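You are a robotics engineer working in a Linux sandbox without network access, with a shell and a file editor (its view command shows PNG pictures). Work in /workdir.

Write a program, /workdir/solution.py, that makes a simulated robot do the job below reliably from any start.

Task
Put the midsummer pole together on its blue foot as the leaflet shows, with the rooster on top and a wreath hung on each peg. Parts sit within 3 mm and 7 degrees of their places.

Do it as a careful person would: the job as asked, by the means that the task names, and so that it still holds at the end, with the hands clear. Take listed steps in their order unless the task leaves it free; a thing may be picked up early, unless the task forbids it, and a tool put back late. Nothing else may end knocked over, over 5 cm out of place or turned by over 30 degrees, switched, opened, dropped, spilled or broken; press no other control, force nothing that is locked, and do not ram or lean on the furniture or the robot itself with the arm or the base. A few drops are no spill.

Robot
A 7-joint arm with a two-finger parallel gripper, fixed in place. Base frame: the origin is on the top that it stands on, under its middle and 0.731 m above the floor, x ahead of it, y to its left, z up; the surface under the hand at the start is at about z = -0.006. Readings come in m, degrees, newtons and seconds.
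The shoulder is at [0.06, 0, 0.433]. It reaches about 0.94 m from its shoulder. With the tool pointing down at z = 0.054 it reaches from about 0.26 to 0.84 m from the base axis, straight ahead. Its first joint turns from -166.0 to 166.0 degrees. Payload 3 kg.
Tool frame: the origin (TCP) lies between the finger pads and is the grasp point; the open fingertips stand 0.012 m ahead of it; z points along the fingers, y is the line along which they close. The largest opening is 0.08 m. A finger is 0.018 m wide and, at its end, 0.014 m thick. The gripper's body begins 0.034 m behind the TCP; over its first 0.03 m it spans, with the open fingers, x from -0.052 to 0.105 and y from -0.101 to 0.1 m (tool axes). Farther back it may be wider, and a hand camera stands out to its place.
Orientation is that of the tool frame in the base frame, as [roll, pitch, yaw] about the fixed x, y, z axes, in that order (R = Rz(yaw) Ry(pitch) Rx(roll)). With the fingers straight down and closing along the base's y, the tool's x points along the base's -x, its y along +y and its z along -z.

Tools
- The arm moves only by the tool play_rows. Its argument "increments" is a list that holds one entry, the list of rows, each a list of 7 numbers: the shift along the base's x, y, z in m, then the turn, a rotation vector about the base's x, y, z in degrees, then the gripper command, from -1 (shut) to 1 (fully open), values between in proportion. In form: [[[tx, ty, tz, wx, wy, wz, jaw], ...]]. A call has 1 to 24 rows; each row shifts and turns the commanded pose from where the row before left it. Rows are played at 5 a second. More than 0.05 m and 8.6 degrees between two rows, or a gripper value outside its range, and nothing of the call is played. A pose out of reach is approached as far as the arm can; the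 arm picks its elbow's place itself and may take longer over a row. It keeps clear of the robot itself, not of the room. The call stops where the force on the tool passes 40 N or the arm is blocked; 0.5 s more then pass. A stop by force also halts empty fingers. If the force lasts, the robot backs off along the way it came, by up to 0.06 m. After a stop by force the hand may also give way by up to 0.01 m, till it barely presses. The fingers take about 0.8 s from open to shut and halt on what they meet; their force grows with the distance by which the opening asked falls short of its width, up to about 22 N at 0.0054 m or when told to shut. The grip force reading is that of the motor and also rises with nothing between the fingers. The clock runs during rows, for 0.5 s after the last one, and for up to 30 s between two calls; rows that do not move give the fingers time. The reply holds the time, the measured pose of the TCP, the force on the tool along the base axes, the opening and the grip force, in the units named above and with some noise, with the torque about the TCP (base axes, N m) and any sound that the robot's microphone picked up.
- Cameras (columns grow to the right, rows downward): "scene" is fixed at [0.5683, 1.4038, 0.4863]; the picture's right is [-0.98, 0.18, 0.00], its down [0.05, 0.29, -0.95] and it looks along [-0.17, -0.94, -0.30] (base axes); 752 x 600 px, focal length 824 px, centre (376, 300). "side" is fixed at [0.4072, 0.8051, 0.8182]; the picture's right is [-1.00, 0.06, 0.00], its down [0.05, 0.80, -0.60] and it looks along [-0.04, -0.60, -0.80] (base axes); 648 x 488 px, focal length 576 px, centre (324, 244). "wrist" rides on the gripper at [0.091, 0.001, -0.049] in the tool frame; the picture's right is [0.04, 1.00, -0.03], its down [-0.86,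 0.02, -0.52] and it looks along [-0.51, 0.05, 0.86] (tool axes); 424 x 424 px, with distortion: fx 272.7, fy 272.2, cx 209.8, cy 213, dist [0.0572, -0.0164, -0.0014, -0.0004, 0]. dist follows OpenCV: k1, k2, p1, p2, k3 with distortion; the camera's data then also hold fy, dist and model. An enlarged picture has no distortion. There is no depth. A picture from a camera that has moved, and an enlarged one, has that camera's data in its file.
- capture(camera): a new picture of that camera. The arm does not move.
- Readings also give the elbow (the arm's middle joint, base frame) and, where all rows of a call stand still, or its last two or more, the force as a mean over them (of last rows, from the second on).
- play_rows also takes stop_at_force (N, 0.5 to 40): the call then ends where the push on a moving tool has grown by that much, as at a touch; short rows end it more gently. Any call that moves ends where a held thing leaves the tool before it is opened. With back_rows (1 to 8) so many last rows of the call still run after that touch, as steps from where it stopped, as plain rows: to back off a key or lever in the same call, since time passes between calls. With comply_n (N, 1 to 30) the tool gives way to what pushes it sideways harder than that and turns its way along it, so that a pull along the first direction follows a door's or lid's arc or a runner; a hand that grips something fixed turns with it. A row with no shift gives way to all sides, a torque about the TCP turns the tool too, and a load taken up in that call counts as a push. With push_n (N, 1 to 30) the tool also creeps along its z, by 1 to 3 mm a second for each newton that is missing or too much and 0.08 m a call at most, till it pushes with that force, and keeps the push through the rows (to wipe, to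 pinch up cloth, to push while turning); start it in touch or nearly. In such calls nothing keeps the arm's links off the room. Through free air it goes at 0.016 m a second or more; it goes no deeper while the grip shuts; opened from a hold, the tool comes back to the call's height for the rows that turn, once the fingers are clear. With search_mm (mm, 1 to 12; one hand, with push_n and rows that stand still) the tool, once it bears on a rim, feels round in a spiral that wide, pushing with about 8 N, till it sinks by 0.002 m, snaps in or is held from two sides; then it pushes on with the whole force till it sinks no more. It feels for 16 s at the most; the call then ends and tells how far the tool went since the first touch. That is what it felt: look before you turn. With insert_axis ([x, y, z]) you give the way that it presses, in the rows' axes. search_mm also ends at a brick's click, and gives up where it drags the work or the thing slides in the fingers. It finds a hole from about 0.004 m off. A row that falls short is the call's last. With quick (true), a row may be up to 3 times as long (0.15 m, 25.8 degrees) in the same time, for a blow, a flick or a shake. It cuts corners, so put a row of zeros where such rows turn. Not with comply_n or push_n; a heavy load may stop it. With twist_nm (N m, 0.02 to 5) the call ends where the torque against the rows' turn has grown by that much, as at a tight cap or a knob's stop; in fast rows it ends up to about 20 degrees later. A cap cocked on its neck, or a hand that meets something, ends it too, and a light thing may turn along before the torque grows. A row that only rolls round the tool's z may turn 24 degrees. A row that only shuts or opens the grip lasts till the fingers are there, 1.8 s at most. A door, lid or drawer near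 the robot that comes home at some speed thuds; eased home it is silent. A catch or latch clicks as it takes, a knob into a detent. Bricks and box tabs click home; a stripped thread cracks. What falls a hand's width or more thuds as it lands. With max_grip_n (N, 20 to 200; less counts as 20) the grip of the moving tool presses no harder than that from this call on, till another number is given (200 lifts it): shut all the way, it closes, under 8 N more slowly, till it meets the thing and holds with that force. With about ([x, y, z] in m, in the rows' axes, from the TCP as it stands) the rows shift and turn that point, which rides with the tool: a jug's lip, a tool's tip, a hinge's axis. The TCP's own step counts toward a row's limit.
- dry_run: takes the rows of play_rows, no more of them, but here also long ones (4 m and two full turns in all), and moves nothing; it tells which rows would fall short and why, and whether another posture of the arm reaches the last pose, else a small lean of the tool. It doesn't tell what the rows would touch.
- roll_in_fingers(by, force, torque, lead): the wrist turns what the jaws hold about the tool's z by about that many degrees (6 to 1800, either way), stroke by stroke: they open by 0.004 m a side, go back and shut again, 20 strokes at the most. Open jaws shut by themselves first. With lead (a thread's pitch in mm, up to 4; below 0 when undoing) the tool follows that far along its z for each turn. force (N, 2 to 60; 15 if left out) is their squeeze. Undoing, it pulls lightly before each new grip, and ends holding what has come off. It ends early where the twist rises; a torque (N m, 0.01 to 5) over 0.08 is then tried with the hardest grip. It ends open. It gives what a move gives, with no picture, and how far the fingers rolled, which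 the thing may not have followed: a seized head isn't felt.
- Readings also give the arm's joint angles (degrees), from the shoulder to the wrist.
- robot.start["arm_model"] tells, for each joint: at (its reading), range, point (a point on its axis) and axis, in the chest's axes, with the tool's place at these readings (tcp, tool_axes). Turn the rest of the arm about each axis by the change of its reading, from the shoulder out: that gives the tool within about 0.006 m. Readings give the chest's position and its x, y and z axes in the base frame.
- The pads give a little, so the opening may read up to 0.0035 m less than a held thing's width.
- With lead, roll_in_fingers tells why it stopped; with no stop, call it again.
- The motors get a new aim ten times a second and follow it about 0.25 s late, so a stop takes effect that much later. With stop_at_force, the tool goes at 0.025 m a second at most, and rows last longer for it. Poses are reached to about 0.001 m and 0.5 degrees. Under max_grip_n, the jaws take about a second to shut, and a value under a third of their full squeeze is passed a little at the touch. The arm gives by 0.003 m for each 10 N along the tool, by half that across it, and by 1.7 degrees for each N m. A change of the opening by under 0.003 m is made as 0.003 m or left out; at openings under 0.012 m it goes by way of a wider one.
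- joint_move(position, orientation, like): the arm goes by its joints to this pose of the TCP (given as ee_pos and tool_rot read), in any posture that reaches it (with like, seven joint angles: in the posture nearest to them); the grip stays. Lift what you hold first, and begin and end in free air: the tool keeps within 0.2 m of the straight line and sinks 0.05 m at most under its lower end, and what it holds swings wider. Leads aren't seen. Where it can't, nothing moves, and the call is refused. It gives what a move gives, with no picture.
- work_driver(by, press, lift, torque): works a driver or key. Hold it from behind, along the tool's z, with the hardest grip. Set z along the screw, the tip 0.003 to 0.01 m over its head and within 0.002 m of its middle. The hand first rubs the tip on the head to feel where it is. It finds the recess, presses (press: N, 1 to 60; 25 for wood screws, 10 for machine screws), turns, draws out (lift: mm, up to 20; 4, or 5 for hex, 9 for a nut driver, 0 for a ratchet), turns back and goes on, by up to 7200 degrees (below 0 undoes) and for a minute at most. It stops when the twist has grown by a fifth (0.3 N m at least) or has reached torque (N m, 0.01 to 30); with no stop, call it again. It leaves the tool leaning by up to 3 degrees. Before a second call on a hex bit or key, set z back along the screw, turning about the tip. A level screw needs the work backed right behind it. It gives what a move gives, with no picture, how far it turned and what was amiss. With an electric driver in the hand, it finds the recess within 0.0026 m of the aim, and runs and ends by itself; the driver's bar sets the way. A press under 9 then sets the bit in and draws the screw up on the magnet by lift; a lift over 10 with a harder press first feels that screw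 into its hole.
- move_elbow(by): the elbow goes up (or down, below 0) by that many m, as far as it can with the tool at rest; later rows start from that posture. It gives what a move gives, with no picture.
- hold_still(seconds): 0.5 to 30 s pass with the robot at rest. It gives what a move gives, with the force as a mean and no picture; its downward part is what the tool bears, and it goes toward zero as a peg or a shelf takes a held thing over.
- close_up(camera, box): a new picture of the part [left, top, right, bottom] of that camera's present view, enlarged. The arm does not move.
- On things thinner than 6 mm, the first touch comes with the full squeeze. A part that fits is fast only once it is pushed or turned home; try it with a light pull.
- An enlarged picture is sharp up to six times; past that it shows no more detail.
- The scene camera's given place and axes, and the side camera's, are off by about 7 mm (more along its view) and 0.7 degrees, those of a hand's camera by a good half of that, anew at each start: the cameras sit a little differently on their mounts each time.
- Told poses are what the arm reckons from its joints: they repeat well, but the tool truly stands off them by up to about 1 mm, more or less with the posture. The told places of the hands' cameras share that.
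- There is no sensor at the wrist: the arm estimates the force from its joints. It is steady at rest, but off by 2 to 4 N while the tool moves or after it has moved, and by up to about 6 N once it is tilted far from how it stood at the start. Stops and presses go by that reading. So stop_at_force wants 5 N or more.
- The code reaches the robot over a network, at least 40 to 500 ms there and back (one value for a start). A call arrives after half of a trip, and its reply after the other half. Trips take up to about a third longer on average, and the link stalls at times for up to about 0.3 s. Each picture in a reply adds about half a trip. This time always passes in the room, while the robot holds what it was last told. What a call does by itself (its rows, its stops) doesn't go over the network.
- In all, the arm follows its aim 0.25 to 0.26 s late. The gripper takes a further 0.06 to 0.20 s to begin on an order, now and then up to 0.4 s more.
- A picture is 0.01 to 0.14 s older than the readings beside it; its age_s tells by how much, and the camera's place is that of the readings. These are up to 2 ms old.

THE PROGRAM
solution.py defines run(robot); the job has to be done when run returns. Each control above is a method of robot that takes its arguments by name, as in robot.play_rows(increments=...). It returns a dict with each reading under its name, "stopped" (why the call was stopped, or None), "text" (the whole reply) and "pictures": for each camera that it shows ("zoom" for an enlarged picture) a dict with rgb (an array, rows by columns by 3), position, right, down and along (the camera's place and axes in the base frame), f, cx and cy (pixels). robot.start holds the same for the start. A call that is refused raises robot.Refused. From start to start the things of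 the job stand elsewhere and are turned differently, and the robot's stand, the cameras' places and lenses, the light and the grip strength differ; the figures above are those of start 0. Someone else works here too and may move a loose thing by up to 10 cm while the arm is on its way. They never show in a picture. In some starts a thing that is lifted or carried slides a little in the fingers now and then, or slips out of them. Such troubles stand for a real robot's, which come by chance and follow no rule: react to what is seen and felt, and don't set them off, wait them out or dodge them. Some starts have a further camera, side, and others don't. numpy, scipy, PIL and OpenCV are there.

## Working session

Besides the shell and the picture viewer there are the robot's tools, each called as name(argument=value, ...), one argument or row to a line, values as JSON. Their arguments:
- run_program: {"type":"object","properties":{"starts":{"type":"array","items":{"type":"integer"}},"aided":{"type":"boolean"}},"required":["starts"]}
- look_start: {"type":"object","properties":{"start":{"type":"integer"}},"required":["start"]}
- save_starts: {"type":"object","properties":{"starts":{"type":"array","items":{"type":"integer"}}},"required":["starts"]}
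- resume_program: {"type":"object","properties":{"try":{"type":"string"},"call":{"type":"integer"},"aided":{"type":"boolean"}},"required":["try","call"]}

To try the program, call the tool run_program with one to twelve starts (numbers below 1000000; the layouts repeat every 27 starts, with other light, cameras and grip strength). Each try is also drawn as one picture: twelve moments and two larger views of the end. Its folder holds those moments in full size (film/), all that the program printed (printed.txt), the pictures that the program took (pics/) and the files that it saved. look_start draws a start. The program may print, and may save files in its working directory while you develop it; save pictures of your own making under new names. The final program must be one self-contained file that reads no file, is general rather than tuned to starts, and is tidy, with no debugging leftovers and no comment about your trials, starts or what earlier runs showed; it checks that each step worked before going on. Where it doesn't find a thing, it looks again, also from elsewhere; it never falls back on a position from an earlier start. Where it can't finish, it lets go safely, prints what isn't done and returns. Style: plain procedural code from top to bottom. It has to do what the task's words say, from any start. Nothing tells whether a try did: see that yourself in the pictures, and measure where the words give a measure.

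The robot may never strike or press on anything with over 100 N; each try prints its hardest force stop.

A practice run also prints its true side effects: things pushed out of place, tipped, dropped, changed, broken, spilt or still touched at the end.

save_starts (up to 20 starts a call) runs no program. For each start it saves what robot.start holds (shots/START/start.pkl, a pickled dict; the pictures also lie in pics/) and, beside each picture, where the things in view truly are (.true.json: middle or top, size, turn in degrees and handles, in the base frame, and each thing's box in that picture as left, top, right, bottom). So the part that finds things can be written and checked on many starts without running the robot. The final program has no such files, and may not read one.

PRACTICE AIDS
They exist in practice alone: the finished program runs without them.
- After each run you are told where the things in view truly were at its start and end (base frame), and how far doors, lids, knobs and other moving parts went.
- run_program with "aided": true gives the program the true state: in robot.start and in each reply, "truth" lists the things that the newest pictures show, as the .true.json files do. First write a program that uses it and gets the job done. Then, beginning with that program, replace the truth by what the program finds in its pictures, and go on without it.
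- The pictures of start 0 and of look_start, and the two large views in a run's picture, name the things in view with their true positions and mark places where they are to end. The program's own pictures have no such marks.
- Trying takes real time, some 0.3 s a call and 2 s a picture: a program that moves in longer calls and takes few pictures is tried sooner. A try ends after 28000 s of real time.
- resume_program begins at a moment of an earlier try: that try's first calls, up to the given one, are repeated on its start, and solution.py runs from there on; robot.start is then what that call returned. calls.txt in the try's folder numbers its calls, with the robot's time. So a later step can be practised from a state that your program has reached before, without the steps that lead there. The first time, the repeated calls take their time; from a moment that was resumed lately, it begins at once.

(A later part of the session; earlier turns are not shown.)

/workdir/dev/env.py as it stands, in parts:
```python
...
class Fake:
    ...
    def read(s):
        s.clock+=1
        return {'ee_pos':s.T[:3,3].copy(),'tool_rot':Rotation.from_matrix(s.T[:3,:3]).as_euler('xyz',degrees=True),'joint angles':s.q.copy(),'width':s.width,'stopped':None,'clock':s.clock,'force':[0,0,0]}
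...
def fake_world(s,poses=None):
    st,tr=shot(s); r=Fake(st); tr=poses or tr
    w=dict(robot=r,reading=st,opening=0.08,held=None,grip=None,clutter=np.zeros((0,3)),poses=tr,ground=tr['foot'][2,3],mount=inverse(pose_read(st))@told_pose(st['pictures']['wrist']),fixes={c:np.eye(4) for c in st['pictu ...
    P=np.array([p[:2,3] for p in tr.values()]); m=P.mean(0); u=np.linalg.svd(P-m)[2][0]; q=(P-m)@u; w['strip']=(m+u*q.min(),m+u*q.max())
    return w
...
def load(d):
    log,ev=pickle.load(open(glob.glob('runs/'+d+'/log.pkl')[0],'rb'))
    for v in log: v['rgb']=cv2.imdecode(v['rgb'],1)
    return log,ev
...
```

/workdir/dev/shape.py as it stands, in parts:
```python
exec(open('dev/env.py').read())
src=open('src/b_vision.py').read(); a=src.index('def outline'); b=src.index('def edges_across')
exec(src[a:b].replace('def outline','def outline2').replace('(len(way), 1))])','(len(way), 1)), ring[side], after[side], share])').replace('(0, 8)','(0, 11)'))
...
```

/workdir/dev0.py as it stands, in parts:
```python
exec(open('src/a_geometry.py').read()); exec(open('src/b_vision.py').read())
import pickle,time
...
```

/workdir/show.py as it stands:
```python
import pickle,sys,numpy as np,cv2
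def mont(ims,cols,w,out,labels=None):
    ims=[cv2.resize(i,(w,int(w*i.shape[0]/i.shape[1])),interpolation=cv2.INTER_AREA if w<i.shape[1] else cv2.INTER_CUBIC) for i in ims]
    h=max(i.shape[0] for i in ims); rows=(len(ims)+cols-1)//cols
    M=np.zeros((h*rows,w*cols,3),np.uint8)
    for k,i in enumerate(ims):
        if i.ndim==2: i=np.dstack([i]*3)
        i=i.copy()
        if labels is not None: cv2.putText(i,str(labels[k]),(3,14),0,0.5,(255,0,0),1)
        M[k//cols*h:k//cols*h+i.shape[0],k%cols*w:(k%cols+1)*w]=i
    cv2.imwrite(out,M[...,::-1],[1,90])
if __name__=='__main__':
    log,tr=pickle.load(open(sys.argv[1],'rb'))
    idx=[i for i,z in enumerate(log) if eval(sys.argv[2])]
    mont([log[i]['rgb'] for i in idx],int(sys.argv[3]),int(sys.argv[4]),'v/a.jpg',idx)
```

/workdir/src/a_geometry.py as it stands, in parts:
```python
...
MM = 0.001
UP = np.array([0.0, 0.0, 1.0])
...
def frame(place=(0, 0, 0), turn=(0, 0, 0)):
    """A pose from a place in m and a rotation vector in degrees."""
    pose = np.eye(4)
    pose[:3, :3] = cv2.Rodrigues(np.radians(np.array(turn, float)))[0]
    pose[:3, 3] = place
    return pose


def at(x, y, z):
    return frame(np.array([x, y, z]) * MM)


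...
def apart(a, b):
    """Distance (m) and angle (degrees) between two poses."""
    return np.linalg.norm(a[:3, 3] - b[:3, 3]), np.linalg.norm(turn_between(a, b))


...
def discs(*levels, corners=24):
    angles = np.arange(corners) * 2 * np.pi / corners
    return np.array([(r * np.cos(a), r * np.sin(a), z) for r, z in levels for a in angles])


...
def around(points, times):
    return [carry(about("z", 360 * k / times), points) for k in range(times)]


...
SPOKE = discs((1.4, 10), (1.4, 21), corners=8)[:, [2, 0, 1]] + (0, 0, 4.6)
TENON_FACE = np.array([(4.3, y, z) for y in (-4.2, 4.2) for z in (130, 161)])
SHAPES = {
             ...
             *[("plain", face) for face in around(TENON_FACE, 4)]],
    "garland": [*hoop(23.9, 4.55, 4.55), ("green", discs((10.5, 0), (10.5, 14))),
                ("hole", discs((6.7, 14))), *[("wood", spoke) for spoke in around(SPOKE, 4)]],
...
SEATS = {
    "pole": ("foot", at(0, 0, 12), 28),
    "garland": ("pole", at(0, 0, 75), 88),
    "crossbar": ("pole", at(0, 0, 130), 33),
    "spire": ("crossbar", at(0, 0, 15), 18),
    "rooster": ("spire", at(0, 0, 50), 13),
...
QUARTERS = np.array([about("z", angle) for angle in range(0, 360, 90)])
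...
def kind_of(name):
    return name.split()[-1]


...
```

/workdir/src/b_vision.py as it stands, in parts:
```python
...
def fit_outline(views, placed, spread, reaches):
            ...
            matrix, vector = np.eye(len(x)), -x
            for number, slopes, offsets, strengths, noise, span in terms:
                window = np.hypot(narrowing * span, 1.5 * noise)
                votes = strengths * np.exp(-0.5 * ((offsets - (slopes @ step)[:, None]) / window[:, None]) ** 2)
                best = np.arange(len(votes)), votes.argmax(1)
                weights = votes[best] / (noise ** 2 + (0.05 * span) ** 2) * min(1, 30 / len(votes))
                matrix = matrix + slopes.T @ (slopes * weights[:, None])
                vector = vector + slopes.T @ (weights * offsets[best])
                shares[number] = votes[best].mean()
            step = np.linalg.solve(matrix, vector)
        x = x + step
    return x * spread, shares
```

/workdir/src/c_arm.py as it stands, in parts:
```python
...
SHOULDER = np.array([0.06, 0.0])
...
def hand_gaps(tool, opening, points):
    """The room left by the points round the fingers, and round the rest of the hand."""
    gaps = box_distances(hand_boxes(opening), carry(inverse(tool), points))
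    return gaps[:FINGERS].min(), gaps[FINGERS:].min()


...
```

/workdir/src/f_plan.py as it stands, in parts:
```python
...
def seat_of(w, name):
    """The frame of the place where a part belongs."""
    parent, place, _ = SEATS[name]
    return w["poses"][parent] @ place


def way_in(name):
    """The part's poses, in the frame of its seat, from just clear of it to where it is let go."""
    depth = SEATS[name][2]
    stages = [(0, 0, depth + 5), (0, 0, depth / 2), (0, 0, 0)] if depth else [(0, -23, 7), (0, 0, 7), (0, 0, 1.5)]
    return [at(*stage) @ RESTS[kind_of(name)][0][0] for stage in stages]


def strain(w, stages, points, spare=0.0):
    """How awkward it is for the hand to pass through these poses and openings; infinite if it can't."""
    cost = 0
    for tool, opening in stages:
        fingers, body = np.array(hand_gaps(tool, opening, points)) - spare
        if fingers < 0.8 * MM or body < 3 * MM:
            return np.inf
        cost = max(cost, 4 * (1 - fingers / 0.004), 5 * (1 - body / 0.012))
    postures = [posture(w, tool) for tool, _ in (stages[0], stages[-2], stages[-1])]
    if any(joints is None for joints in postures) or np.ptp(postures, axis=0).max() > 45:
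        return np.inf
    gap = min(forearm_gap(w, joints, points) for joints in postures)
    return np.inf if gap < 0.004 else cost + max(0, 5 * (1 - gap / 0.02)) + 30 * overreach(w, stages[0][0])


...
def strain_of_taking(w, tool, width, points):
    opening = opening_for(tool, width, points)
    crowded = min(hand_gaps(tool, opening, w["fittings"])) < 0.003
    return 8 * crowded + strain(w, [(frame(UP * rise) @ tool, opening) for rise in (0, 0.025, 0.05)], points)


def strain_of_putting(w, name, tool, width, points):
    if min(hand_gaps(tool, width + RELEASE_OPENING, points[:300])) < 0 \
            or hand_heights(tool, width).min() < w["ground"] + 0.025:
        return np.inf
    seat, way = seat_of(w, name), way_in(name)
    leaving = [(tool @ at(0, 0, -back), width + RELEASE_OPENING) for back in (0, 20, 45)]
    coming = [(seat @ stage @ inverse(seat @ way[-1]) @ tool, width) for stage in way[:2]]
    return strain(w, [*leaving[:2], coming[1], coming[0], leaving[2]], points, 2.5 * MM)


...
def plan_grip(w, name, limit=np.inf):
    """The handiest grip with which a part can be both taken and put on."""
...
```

```bash
cd /workdir && cat runs/017_start1/out.txt | cut -c1-220; echo; cat runs/017_start11/out.txt | cut -c1-220
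```

```text
[73] recognise True cpu 3 foo[ 0.3 -0.1  0.1] cro[ 2.  -2.9  0.6] pol[0.5 0.5 0.6] spi[-0.   0.5  0.6] fir[ 1.5 -0.5  1.1] sec[1.5 0.5 1.1] gar[-1.1  0.5  0.1] roo[0.1 0.6 0.1]
[107] bearings ['scene', 'wrist'] fix [-0.08 -0.81 -2.72] [-0.18  0.23 -0.19] foot [ 0.4 -0.   0.4] [-0.  -0.   0.3] cpu 9
facing cpu 25
[140] locate pole [ 0.4 -0.1  1.1] [-0.   0.1  0.7] [0.87 0.88] cpu 1
[140]   plan 0.0 h86 t0 h225 t0 [ -0.  -0. 147.] cpu 0
[164]   picked, width 8.4 [0.8 0.7 1.5] [-0.2 -0.3 -0.1]
[172]   e7 grip [-1.9 0. -0.6] [ 0.1 -0.7 -0.1] 1 [0.83 0.84]  w[-0.1 0.  0.1]0.90 s[ 0.4 -1.1 0.4]0.90
[179]   e8 grip [ 0.2 0. -0.1] [ 0.  0.1 -0.3] 1 [0.84 0.82] 
     stop 192.8 stopped in row 7 [0.1, -0.1, 2.0] short 1.1
[210]   e9 inspect True err [ 0.5 -0.6  1.1] [0.  0.4 0.3] fo[0.81 0.84] po[0.88 0.76]0.8/0
      true: po[ 0  0 11]89
[228] locate garland [-0.2 -0.   0.7] [ 0.  -0.   0.2] [0.73 0.76] cpu 1
[228]   plan 8.7 h79 t45 h189 t45 [-1.45 -2.   15.46] cpu 1
[260]   picked, width 53.6 [-0.3 -1.6  1.3] [-0.  -0.1  0.2]
[274]   e14 grip [ 1.4 0.2 -0.4] [-0.2 -1.1 -0.3] 1 [0.78 0.73]  w[-0.9 3.4 -0.1]0.59 s[ 0.2 -1.2 0.8]0.88
[281]   e15 grip [-0.3 0.1 0.1] [-0.1 0. -0.1] 1 [0.75 0.78] 
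     stop 288.6 stopped in row 8 [-0.9, 0.5, -0.5] short 89.3
     stop 298.2 stopped in row 7 [-1.7, 1.1, 1.0] short 56.6
     stop 301.9 stopped in row 6 [-1.7, 0.7, 1.5] short 56.8
     stop 305.6 stopped in row 6 [-0.6, 1.4, 1.8] short 56.7
     stop 309.4 stopped in row 6 [0.6, 0.2, 2.2] short 56.9
     stop 313.1 stopped in row 6 [0.4, -0.5, 2.6] short 56.7
     stop 317.0 stopped in row 6 [0.2, 0.4, 2.3] short 56.7
     stop 320.9 stopped in row 6 [-0.7, 1.3, 2.7] short 56.7
     stop 324.8 stopped in row 6 [-1.7, 1.3, 1.8] short 56.8
the garland did not go on
[330]   e17 grip [ 0.7 -0.1 -0.5] [ 0.1 -0.8 0.4] 1 [0.83 0.7 ]  w[-0.6 2.4 -0.1]0.59 s[ 0. -1.7 0. ]0.85
[337]   e18 grip [-0.4 0.1 0.2] [ 0.2 0. -0.1] 1 [0.85 0.75] 
     stop 344.3 stopped in row 8 [-0.6, 2.1, 0.9] short 90.2
     stop 348.2 stopped in row 7 [-0.7, -0.4, -0.3] short 90.1
     stop 351.5 stopped in row 5 [-2.3, -0.4, 1.7] short 90.4
     stop 355.0 stopped in row 6 [-0.9, 0.4, 1.7] short 90.1
     stop 358.7 stopped in row 6 [-0.6, -0.4, 0.8] short 90.3
     stop 362.4 stopped in row 6 [-1.2, -0.1, 0.3] short 89.8
     stop 366.3 stopped in row 6 [0.1, -0.7, 1.7] short 90.3
     stop 370.0 stopped in row 5 [-1.7, 0.6, 0.3] short 90.2
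     stop 373.9 stopped in row 6 [-0.6, 2.3, 1.1] short 90.3
the garland did not go on
[377]   e20 grip [0.2 0. 0. ] [-0.2 0.3 0. ] 1 [0.82 0.72]  w[-0.1 -0.3 0. ]0.70 s[ 0.4 -1.  0.6]0.87
[384]   e21 grip [-0.3 0.  0.2] [0.2 0.1 0.1] 1 [0.79 0.77] 
     stop 392.2 stopped in row 1 [-0.4, 0.8, 1.5] short 90.0
     stop 395.6 stopped in row 5 [-0.9, 0.7, 1.0] short 89.6
     stop 399.4 stopped in row 6 [-1.3, 0.8, 1.3] short 90.0
     stop 403.1 stopped in row 7 [-0.1, 1.1, 1.4] short 89.9
     stop 406.5 stopped in row 5 [-0.4, 0.2, 1.4] short 89.9
     stop 410.3 stopped in row 7 [-1.8, 0.1, 0.3] short 89.6
     stop 414.3 stopped in row 5 [-1.7, 1.2, 2.6] short 90.0
     stop 418.1 stopped in row 7 [-0.9, 1.3, 2.2] short 89.9
     stop 421.9 stopped in row 5 [0.3, -1.0, 1.2] short 90.2
the garland did not go on
[425]   e23 grip [ 0.6 -0.1 -0.3] [-0.4 -0.2 -0.1] 1 [0.76 0.69]  w[-0.4 0.3 0. ]0.76 s[ 0.7 -1.2 0.5]0.87
[430]   e24 grip [-0.3 0.1 0.1] [0.2 0.1 0. ] 1 [0.8  0.75] 
     stop 437.3 stopped in row 8 [-0.6, 0.2, 2.0] short 90.3
     stop 441.0 stopped in row 6 [-0.9, 1.0, 1.3] short 90.3
     stop 444.6 stopped in row 6 [-1.0, 0.4, 2.5] short 90.4
     stop 448.1 stopped in row 6 [-0.3, 0.9, 1.7] short 90.4
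     stop 452.2 stopped in row 8 [-1.6, -0.2, 1.4] short 90.3
     stop 455.6 stopped in row 5 [0.3, 0.6, 0.1] short 90.5
     stop 459.3 stopped in row 5 [-0.4, -0.6, 2.4] short 90.5
     stop 463.0 stopped in row 6 [-1.4, 1.1, 0.8] short 90.3
     stop 466.9 stopped in row 6 [-1.3, 1.0, 1.4] short 90.6
the garland did not go on

[62] recognise True cpu 3 foo[-0.3 -1.2  0.7] cro[-0.4 -0.3  0.2] pol[0.2 1.3 0.2] spi[ 0.3 -0.7  0.2] fir[-2.3 -0.7  1.7] sec[-1.8 -1.2  1.7] gar[ 0.2 -1.2  0.7] roo[-0.7 -1.8  0.7]
[90] bearings ['scene', 'wrist'] fix [ 2.02 -1.31 -1.35] [ 0.19 -0.17  0.36] foot [-0.2 -1.2  0.7] [-0. -0. -1.] cpu 9
facing cpu 22
[124] locate pole [-0.1 -0.   0.5] [-0.1 -0.1 -0.7] [0.84 0.82] cpu 1
[124]   plan 0.6 h215 t-15 h262 t-15 [ -1.04   0.   146.86] cpu 0
[147]   picked, width 8.3 [-0.1 -0.8  1.1] [-0.1  0.3 -0.4]
[150]   e7 grip [ 1.2 0. -1. ] [-0.3 -0.2 -0.1] 1 [0.76 0.81]  w[-0.2 -1.2 -0.2]0.80 s[0.1 1.2 0.2]0.85
[156]   e8 grip [0. 0.1 0.1] [-0.1 0. -0.1] 1 [0.78 0.86] 
     stop 167.9 stopped in row 5 [-2.8, 0.8, 0.6] short 1.8
[184]   e9 inspect True err [-1.  -0.8  0.5] [-0.5 -0.3 -1. ] fo[0.73 0.72] po[0.84 0.83]0.9/1
      true: po[ 0  0 12]-179
[192] locate garland [-0.4 -0.9  1.1] [-0.   0.  -0.8] [0.71 0.67] cpu 1
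[192]   plan 13.0 h247 t45 h172 t45 [-0.    2.47 15.46] cpu 2
[217]   picked, width 53.1 [0.1 0.2 2.8] [ 0.  -0.1 -0.4]
[224]   e14 grip [-0.2 -0.8 0.3] [0. 0. 0.5] 1 [0.63 0.75]  w[ 0.2 -0.4 0. ]0.82 s[ 0.7 -1.1 2.3]0.78
[230]   e15 grip [-0.1 -0.1 0.1] [-0.1 0.2 0. ] 1 [0.74 0.77] 
     stop 242.7 stopped in row 5 [-1.4, 0.7, 1.8] short 56.3
     stop 245.9 stopped in row 6 [-1.7, 0.8, 2.1] short 56.5
     stop 249.3 stopped in row 6 [1.0, 1.8, 1.1] short 56.3
     stop 252.7 stopped in row 5 [-1.0, 0.6, 3.5] short 56.4
     stop 256.1 stopped in row 6 [-2.2, 1.8, 1.1] short 56.2
     stop 259.4 stopped in row 5 [-0.5, 1.2, 0.9] short 56.6
     stop 263.0 stopped in row 6 [-0.6, 1.9, 1.1] short 56.3
     stop 266.2 stopped in row 5 [-2.0, 0.4, 2.6] short 56.7
     stop 270.0 stopped in row 6 [-1.4, 0.9, 2.3] short 56.3
the garland did not go on
[274]   e17 grip [-0.1 0.1 0. ] [-0.2 -0.5 -0.5] 1 [0.72 0.75]  w[ 1. -0.6 0. ]0.83 s[ 1.6 -0.4 0.7]0.79
[280]   e18 grip [ 0.2 -0.1 0.1] [0. 0.9 0.1] 1 [0.76 0.77] 
     stop 291.2 stopped in row 6 [-1.0, 1.8, 0.5] short 56.2
     stop 294.5 stopped in row 6 [-1.7, 2.0, 1.8] short 56.4
     stop 297.5 stopped in row 5 [-0.9, 2.0, 2.9] short 56.3
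     stop 301.1 stopped in row 6 [-0.8, 1.6, 2.6] short 56.5
     stop 304.3 stopped in row 5 [-0.7, 0.9, 1.8] short 56.3
     stop 307.6 stopped in row 6 [-0.3, -0.2, 1.8] short 56.4
     stop 311.1 stopped in row 6 [-0.9, 2.4, 1.1] short 56.5
     stop 321.7 stopped in row 5 [-0.5, 2.4, 3.4] short 1.5
[341]   e19 inspect True err [-0.9 -0.   1. ] [ 0.1  0.  -1.1] fo[0.59 0.82] po[0.8  0.88]0.8/0 ga[0.77 0.77]0.9/0
      true: ga[-1  0 87]90
[354] locate crossbar [ 0.1 -0.   0.8] [-0.  -0.  -0.8] [0.8  0.83] cpu 1
[354]   plan 8.1 h136 t30 h87 t30 [-35.55   0.    21.23] cpu 1
[386]   picked, width 17.2 [0.3 0.6 2.2] [-0.2 -0.  -0.1]
there is no clear way
there is no clear way
there is no clear way
there is no clear way
```

```bash
cd /workdir && cat runs/017_start4/out.txt | cut -c1-250
```

```text
[72] recognise True cpu 4 foo[-0.1 -0.   0.4] cro[ 3.1  1.7 -0.1] spi[-1.2  0.6 -0.1] fir[-0.6  0.1  1.4] sec[-1.1 -0.4  1.4] pol[ 0.4  0.1 -0.1] gar[1.9 0.6 0.4] roo[-1.6 -0.8  0.4]
[102] bearings ['scene', 'wrist'] fix [2.89 2.01 0.57] [-0.16  0.45  0.53] foot [-0.3 -0.1  0.6] [-0.   0.  -0.6] cpu 10
facing cpu 21
[133] locate pole [-1.1  0.2  0.4] [-0.1 -0.1 -0.5] [0.77 0.81] cpu 1
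[133]   plan 0.1 h256 t0 h251 t0 [  0.   0. 147.] cpu 0
[156]   picked, width 8.4 [-0.2  0.1  0.7] [ 0.2 -0.1 -0.4]
[159]   e7 grip [ 0.3 -0.2 -0.3] [-0.2 0.2 -0.2] 1 [0.77 0.82]  w[-0.5 0.2 -0.2]0.80 s[-0.8 -2.3 1.4]0.87
[166]   e8 grip [ 0.  0.1 -0.2] [ 0.  0. -0.1] 1 [0.86 0.82] 
     stop 178.4 stopped in row 6 [-1.7, 0.1, 3.4] short 1.4
[195]   e9 inspect True err [-0.2  0.6  0.3] [-0.1  0.2  0.4] fo[0.8  0.67] po[0.83 0.87]0.7/0
      true: po[ 0  0 12]179
[203] locate garland [ 0.1 -0.8  0.8] [ 0.   0.  -0.7] [0.73 0.71] cpu 1
[203]   plan 8.7 h108 t45 h197 t45 [-1.45  2.   15.46] cpu 1
[232]   picked, width 53.2 [-0.9 -0.3  0.6] [ 0.1  0.  -0.6]
[240]   e14 grip [-0.4 -0.6 -0.2] [-0.1 -0.6 -0.5] 1 [0.84 0.75]  w[-0.9 -0.6 0.1]0.85 s[0.2 0. 1.2]0.90
[246]   e15 grip [ 0.5 -0.1 -0.2] [0.1 0.3 0.6] 1 [0.81 0.78] 
     stop 266.5 stopped in row 8 [-0.6, -0.1, 1.2] short 0.6
[284]   e16 inspect True err [-0.6  0.3  0.7] [-0.  -0.1 -0.6] fo[0.87 0.7 ] po[0.8  0.81]0.7/0 ga[0.79 0.75]0.5/0
      true: ga[ 0  0 87]-179
[300] locate crossbar [0.5 0.4 0.7] [ 0.1 -0.  -0.3] [0.77 0.81] cpu 1
[300]   plan 2.4 h201 t0 h340 t0 [20. -0. 14.] cpu 0
[325]   picked, width 17.0 [-0.2  0.3  1.6] [ 0.1 -0.1 -0.3]
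[338]   e21 grip [ 0.2 -0.4 0.2] [-0.1 -0.6 0.3] 1 [0.85 0.82]  w[ 0.9 -0.3 0. ]0.75 s[-0.8 -0.1 0.2]0.72
[344]   e22 grip [ 0. -0.1 0.4] [ 0. -0.1 -0.1] 1 [0.84 0.78] 
     stop 357.7 stopped in row 6 [-0.3, 0.5, 1.7] short 1.1
[374]   e23 inspect True err [-0.4  0.4  0.1] [ 0.1 -0.6 -0.9] fo[0.71 0.76] po[0.83 0.65]0.2/0 ga[0.8  0.78]0.6/0 cr[0.82 0.8 ]0.5/1
      true: cr[  0   0 142]0
[387] locate spire [-0.1  0.3  0.3] [ 0.1 -0.  -0.9] [0.83 0.85] cpu 1
[387]   plan 0.1 h215 t0 h251 t-1 [ 0.  0. 40.] cpu 0
[407]   picked, width 11.9 [-0.7  0.   0.4] [ 0.   0.1 -0.7]
[417]   e28 grip [ 0. -0.6 -0.6] [-0.2 0.  0.2] 1 [0.95 0.81]  w[-0.5 -0.3 0.3]0.77 s[-0.1 -1.1 0.8]0.88
[424]   e29 grip [0.2 0. 0.4] [-0.1 0.4 -0.3] 1 [0.92 0.77] 
     stop 436.2 stopped in row 9 [-1.3, 0.0, -0.4] short 0.5
[452]   e30 inspect True err [-0.2  0.4  0.4] [ 0.3  0.3 -0.5] fo[0.85 0.74] po[0.87 0.  ]0.3/0 ga[0.8  0.81]1.1/0 cr[0.82 0.85]1.0/1 sp[0.87 0.74]0.5/1
      true: sp[ -1   0 157]90
[465] locate rooster [-0.8 -0.5  0.6] [-0.   0.  -0.3] [0.84 0.61] cpu 1
[465]   plan 3.0 h345 t0 h341 t0 [ 0. -0. 28.] cpu 1
[487]   picked, width 11.9 [-0.2  0.3  0.6] [-0.   0.3 -0.3]
[496]   e35 grip [ 0.7 -0.7 -0.1] [0. 1.8 0.5] 1 [0.66 0.79]  w[ 0.2 -0.2 -0.2]0.86 s[-1.8 -1.7 1.1]0.84
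[502]   e36 grip [-0.1 0.  0.4] [0. 0.5 0.1] 1 [0.64 0.77] 
     stop 514.6 stopped in row 1 [-2.2, -1.2, 0.8] short -0.1
[531]   e37 inspect True err [-0.4  0.3  0.8] [-0.4 -0.2 -0.7] fo[0.72 0.82] po[0.   0.88]0.4/0 ga[0.82 0.8 ]0.8/0 cr[0.83 0.84]0.5/1 sp[0.   0.81]0.4/1 ro[0.71 0.54]0.9/1
      true: ro[  0   0 207]0
[546] locate first wreath [0.2 1.1 1.9] [-1.8 -1.5 -0.4] [0.7  0.73] cpu 1
[546]   plan 3.9 h359 t-13 h342 t-45 [-30.35   7.62  -0.  ] cpu 2
[578]   picked, width 8.4 [0.2 0.1 1.3] [-2.7 -0.3 -0.8]
[586]   e42 grip [ 2.4 -0.4 -1.4] [0. 0.6 0.8] 31 [0.84]  w[ 0.4 -0.3 1.7]0.77 s[0. 0. 0.]0.00
[593]   e43 grip [ 1.2 0.1 -0.9] [-0.1 0. -0.2] 1 [0.85] 
[597]   e44 grip [ 1.1 0.1 -1.1] [ 0.  0.4 -0.2] 1 [0.84] 
[601]   e45 grip [ 0.3 -0.1 -0.3] [0.2 0.2 0.3] 1 [0.86] 
[638]   e46 inspect True err [-0.6 -0.   0.5] [ 5.7 -1.4 -0.2] fo[0.72 0.87] po[0.   0.79]0.5/0 ga[0.75 0.75]0.7/1 cr[0.81 0.83]0.8/2 sp[0.7  0.58]0.4/0 ro[0.63 0.49]0.3/2 fi[0.8  0.76]1.3/1
      true: fi[-65 -19 131]1 se[-233  -57   26]19
[650] locate second wreath [-1.   0.1  1.5] [ 0.9 -0.1 -0.4] [0.78 0.79] cpu 1
[650]   plan 9.0 h92 t-15 h66 t-16 [0.   3.86 1.04] cpu 5
[678]   picked, width 52.1 [-0.7 -0.4  1.2] [ 2.  -0.1  0.1]
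[697]   e51 grip [ 0.7 -0.7 0.1] [ 2.9 -0.5 -2.1] 31 [0.73 0.71]  w[-0.9 0.9 -0.6]0.81 s[ 1.2 -0.6 0.2]0.85
[706]   e52 grip [ 0. -0.2 0.1] [-0.2 0. -0.3] 1 [0.78 0.69] 
[747]   e53 inspect True err [0.5 0.9 0.7] [-2.9  1.   0.1] fo[0.79 0.74] po[0.  0.9]0.1/0 ga[0.79 0.71]0.8/0 cr[0.7  0.78]1.6/0 sp[0.87 0.64]0.1/0 ro[0.58 0.62]0.8/1 fi[0.8  0.84]0.9/2 se[0.84 0.75]1.9/7
      true: po[ 0  0 12]-179 ga[ 0  0 87]-179 cr[  0  -1 143]0 sp[  0  -1 158]90 ro[  1   0 207]0 fi[-64 -18 134]1 se[ 64 -17 134]-7
the second wreath does not sit well
[774]   e55 grip [ 0.4 0. -0.2] [ 0.3 0. -1.9] 1 [0.76 0.67]  w[ 0.1 -2.4 -0.4]0.52 s[-1.6 -1.8 0.9]0.72
[780]   e56 grip [ 0.3 0. -0.1] [-0.7 0.3 0.4] 1 [0.78 0.68] 
[811]   e57 inspect True err [ 0.1 -0.7  1.5] [-0.2  0.7 -0.4] fo[0.9  0.81] po[0.   0.74]0.5/0 ga[0.76 0.77]1.4/0 cr[0.73 0.84]1.8/0 sp[0.   0.84]0.4/1 ro[0.88 0.63]0.7/1 fi[0.88 0.8 ]0.9/2 se[0.83 0.78]0.7/2
      true: po[ 0  0 12]-179 ga[ 0  0 87]-178 cr[  0  -1 143]0 sp[  0   0 157]90 ro[  0   0 207]1 fi[-64 -18 134]2 se[ 65 -19 134]-1
```

```bash
cd /workdir && cat > dev/t13.py <<'EOF'
exec(open('dev/env.py').read())
ims=[]
for d,es in (('017_start1',(15,18)),('017_start11',(15,18)),('017_start4',(15,)),('017_start6',None)):
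    log,ev=load(d)
    if es is None: es=[i for i,e in enumerate(ev) if e[0]=='sight_grip' and e[2][0]=='garland'][1:2]
    for e in es:
        fn,w,a,tr=ev[e]; v=log[a[1]['wrist']]
        print(d,e,fn,a,v['f'],v['rgb'].shape)
        ims.append(v['rgb'])
im=np.vstack([np.hstack(ims[:3]),np.hstack(ims[3:6])])
cv2.imwrite('v/a.jpg',im[...,::-1])
EOF
python3 - < dev/t13.py
```

```text
017_start1 15 sight_grip ['garland', {'scene': 41, 'wrist': 42}] 637.2 (424, 424, 3)
017_start1 18 sight_grip ['garland', {'scene': 45, 'wrist': 46}] 637.2 (424, 424, 3)
017_start11 15 sight_grip ['garland', {'scene': 41, 'wrist': 42}] 581.6 (424, 424, 3)
017_start11 18 sight_grip ['garland', {'scene': 45, 'wrist': 46}] 581.6 (424, 424, 3)
017_start4 15 sight_grip ['garland', {'scene': 41, 'wrist': 42}] 594.6 (424, 424, 3)
017_start6 15 sight_grip ['garland', {'scene': 41, 'wrist': 42}] 627.3 (424, 424, 3)
```

View /workdir/v/a.jpg

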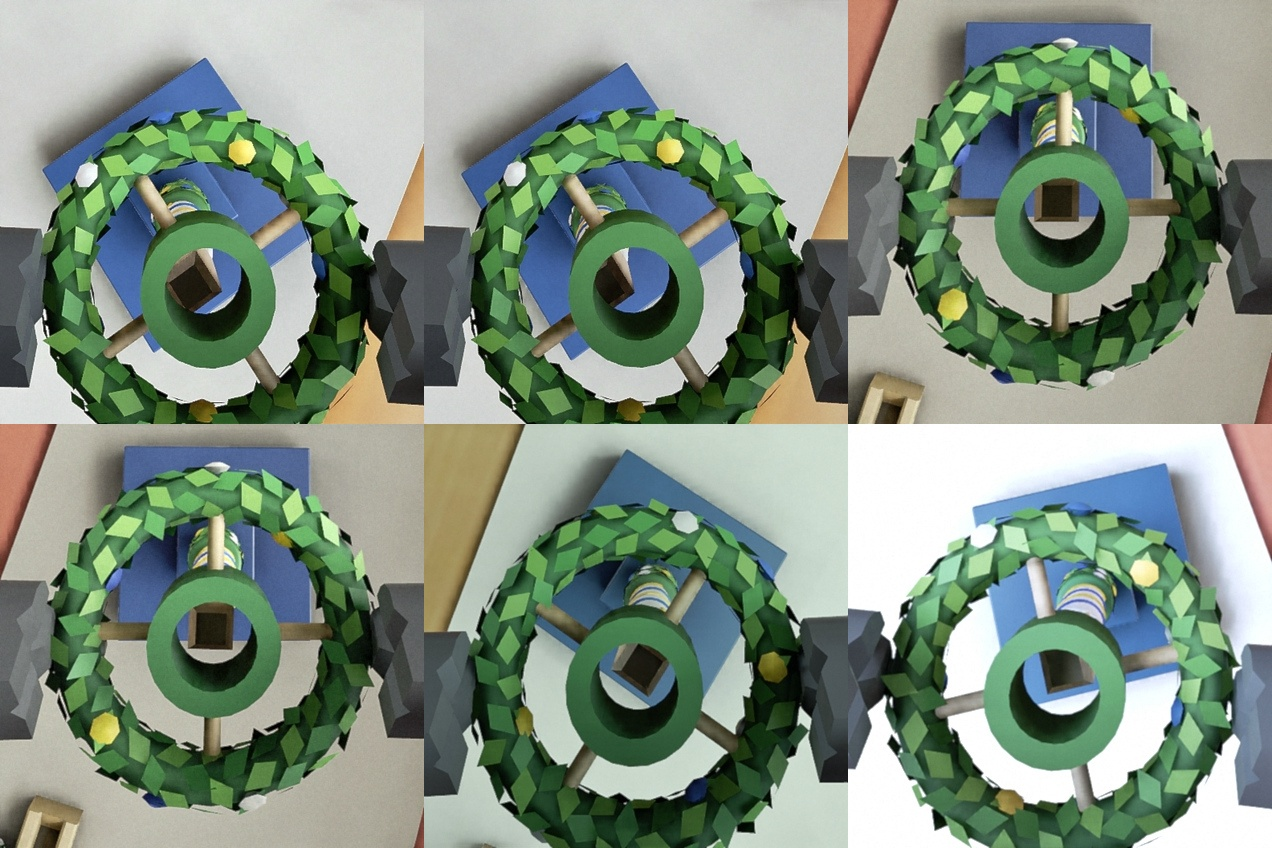

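```bash
cd /workdir && cp -r src src_old17 && python3 - <<'EOF'
import re
def sub(f,a,b):
    s=open(f).read(); assert s.count(a)==1,(f,a,s.count(a)); open(f,'w').write(s.replace(a,b))
A='src/a_geometry.py'
sub(A,'''TENON_FACE =''','''HUB_STAVE = discs((6.75, 0), (6.75, 14), (10.6, 0), (10.6, 14), corners=16).reshape(4, 16, 3)[:, :2].reshape(8, 3)
TENON_FACE =''')
sub(A,'''("green", discs((10.5, 0), (10.5, 14))),''','''*[("green", stave) for stave in around(HUB_STAVE, 16)],''')
sub(A,'''"spire": ("crossbar", at(0, 0, 15), 18),''','''"spire": ("pole", at(0, 0, 145), 18),''')
sub('src/b_vision.py','shares[number] = votes[best].mean()','shares[number] = votes[best].sum() / (len(votes) + 4)')

P='src/f_plan.py'
sub(P,'''def strain(w, stages, points, spare=0.0):''','''def strain(w, stages, points, dread):''')
sub(P,'''        fingers, body = np.array(hand_gaps(tool, opening, points)) - spare
        if fingers < 0.8 * MM or body < 3 * MM:
            return np.inf
        cost = max(cost, 4 * (1 - fingers / 0.004), 5 * (1 - body / 0.012))''','''        fingers, body = hand_gaps(tool, opening, points)
        if fingers < 0.8 * MM or body < 3 * MM:
            return np.inf
        cost = max(cost, dread * max(0, 1 - fingers / 0.0065, 1 - body / 0.015) ** 2)''')
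sub(P,'''    crowded = min(hand_gaps(tool, opening, w["fittings"])) < 0.003
    return 8 * crowded + strain(w, [(frame(UP * rise) @ tool, opening) for rise in (0, 0.025, 0.05)], points)''',
'''    crowded = np.clip(0.5 - min(hand_gaps(tool, opening, w["fittings"])) / 0.008, 0, 1)
    failed = sum(max(0, 1 - np.dot(apart(tool, tried), (25, 1 / 60))) for tried in w["failed grips"])
    return 10 * crowded + 15 * failed + strain(w, [(frame(UP * rise) @ tool, opening) for rise in (0, 0.025, 0.05)], points, 6)''')
sub(P,'''points, 2.5 * MM)''','''points, 20)''')
EOF
cat > dev/t14.py <<'EOF'
# plans for parts that have fallen over
exec(open('dev/env.py').read())
def desc(T): 
    return 'h%dt%d'%((np.degrees(np.arctan2(T[0,1],-T[1,1]))-np.degrees(np.arctan2(T[1,3],T[0,3]-0.06)))%360, np.round(np.degrees(np.arctan2(T[2,0],-T[2,2]))))+('r%d'%np.degrees(np.arcsin(T[2,1])) if abs(T[2,1])>0.1 else '')
for s in SS:
    w=fake_world(s); w['fittings']=np.zeros((0,3)); w['failed grips']=[]; t=time.time(); F=w['poses']['foot']; P0=dict(w['poses']); out=[]
    for q in QUARTERS:
        w['poses']=dict(P0); w['poses']['foot']=G=F@q; d=G[:2,3]-SHOULDER
        o='f%d:'%np.degrees(np.arctan2(d[0]*G[1,1]-d[1]*G[0,1],d@G[:2,1]))
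        for n in SEATS:
            if kind_of(n)=='wreath':
                a=plan_grip(w,n,40)
                w['poses'][n]=frame(np.r_[P0['garland'][:2,3],w['ground']+0.0049]); b=plan_grip(w,n,40)
                o+=' %s/%s'%tuple('%.0f%s'%(p['cost'],'D' if p['width']>0.03 else 'p') if 'take' in p else '-' for p in (a,b))
            w['poses'][n]=seat_of(w,n)@way_in(n)[-1]
        out.append(o)
    print(s,'r%.2f'%np.linalg.norm(d),' | '.join(out),'%.0fs'%(time.time()-t),flush=True)
EOF
(echo "SS=[0,2,4,6]"; cat dev/t14.py) | OMP_NUM_THREADS=1 python3 - > v/p1.txt 2>&1 & (echo "SS=[1,3,11,24]"; cat dev/t14.py) | OMP_NUM_THREADS=1 python3 - > v/p2.txt 2>&1; wait; cat v/p1.txt v/p2.txt
```

```text
0 r0.45 f-64: 4p/14D 14D/15D | f25: 7D/7D 7D/7D | f115: 4p/10D 6D/7D | f-154: 7D/7D 7D/7D 52s
2 r0.41 f-94: 6p/14D 10D/12D | f-4: 11p/17D 9p/14D | f85: 12D/10D 4p/8D | f175: 10p/7D 9p/7D 46s
4 r0.45 f71: 14p/10D 5p/12D | f161: 9p/10D 6p/7D | f-108: 4p/9D 8D/8D | f-18: 7p/14D 9p/13D 37s
6 r0.35 f-170: 16D/7D 19p/8D | f-80: -/14D -/17D | f9: 25p/- 19p/9D | f99: -/7D 29p/7D 76s
1 r0.43 f45: 6p/7D 4p/9D | f135: 8p/8D 8p/7D | f-134: 4p/9D 6p/10D | f-44: 9p/15D 7p/13D 39s
3 r0.40 f-80: 4p/13D 14D/11D | f9: 7p/19D 9p/16D | f99: 11p/13D 4p/11D | f-170: 9D/8D 7p/8D 40s
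11 r0.36 f82: 14D/10D 4p/8D | f172: 10p/7D 8p/7D | f-97: 4p/9D 12D/8D | f-7: 9p/- 9p/- 34s
24 r0.40 f96: 17p/7D 27p/10D | f-173: 9p/9D 11p/7D | f-83: 4p/10D -/12D | f6: 9p/13D 11p/8D 53s
```

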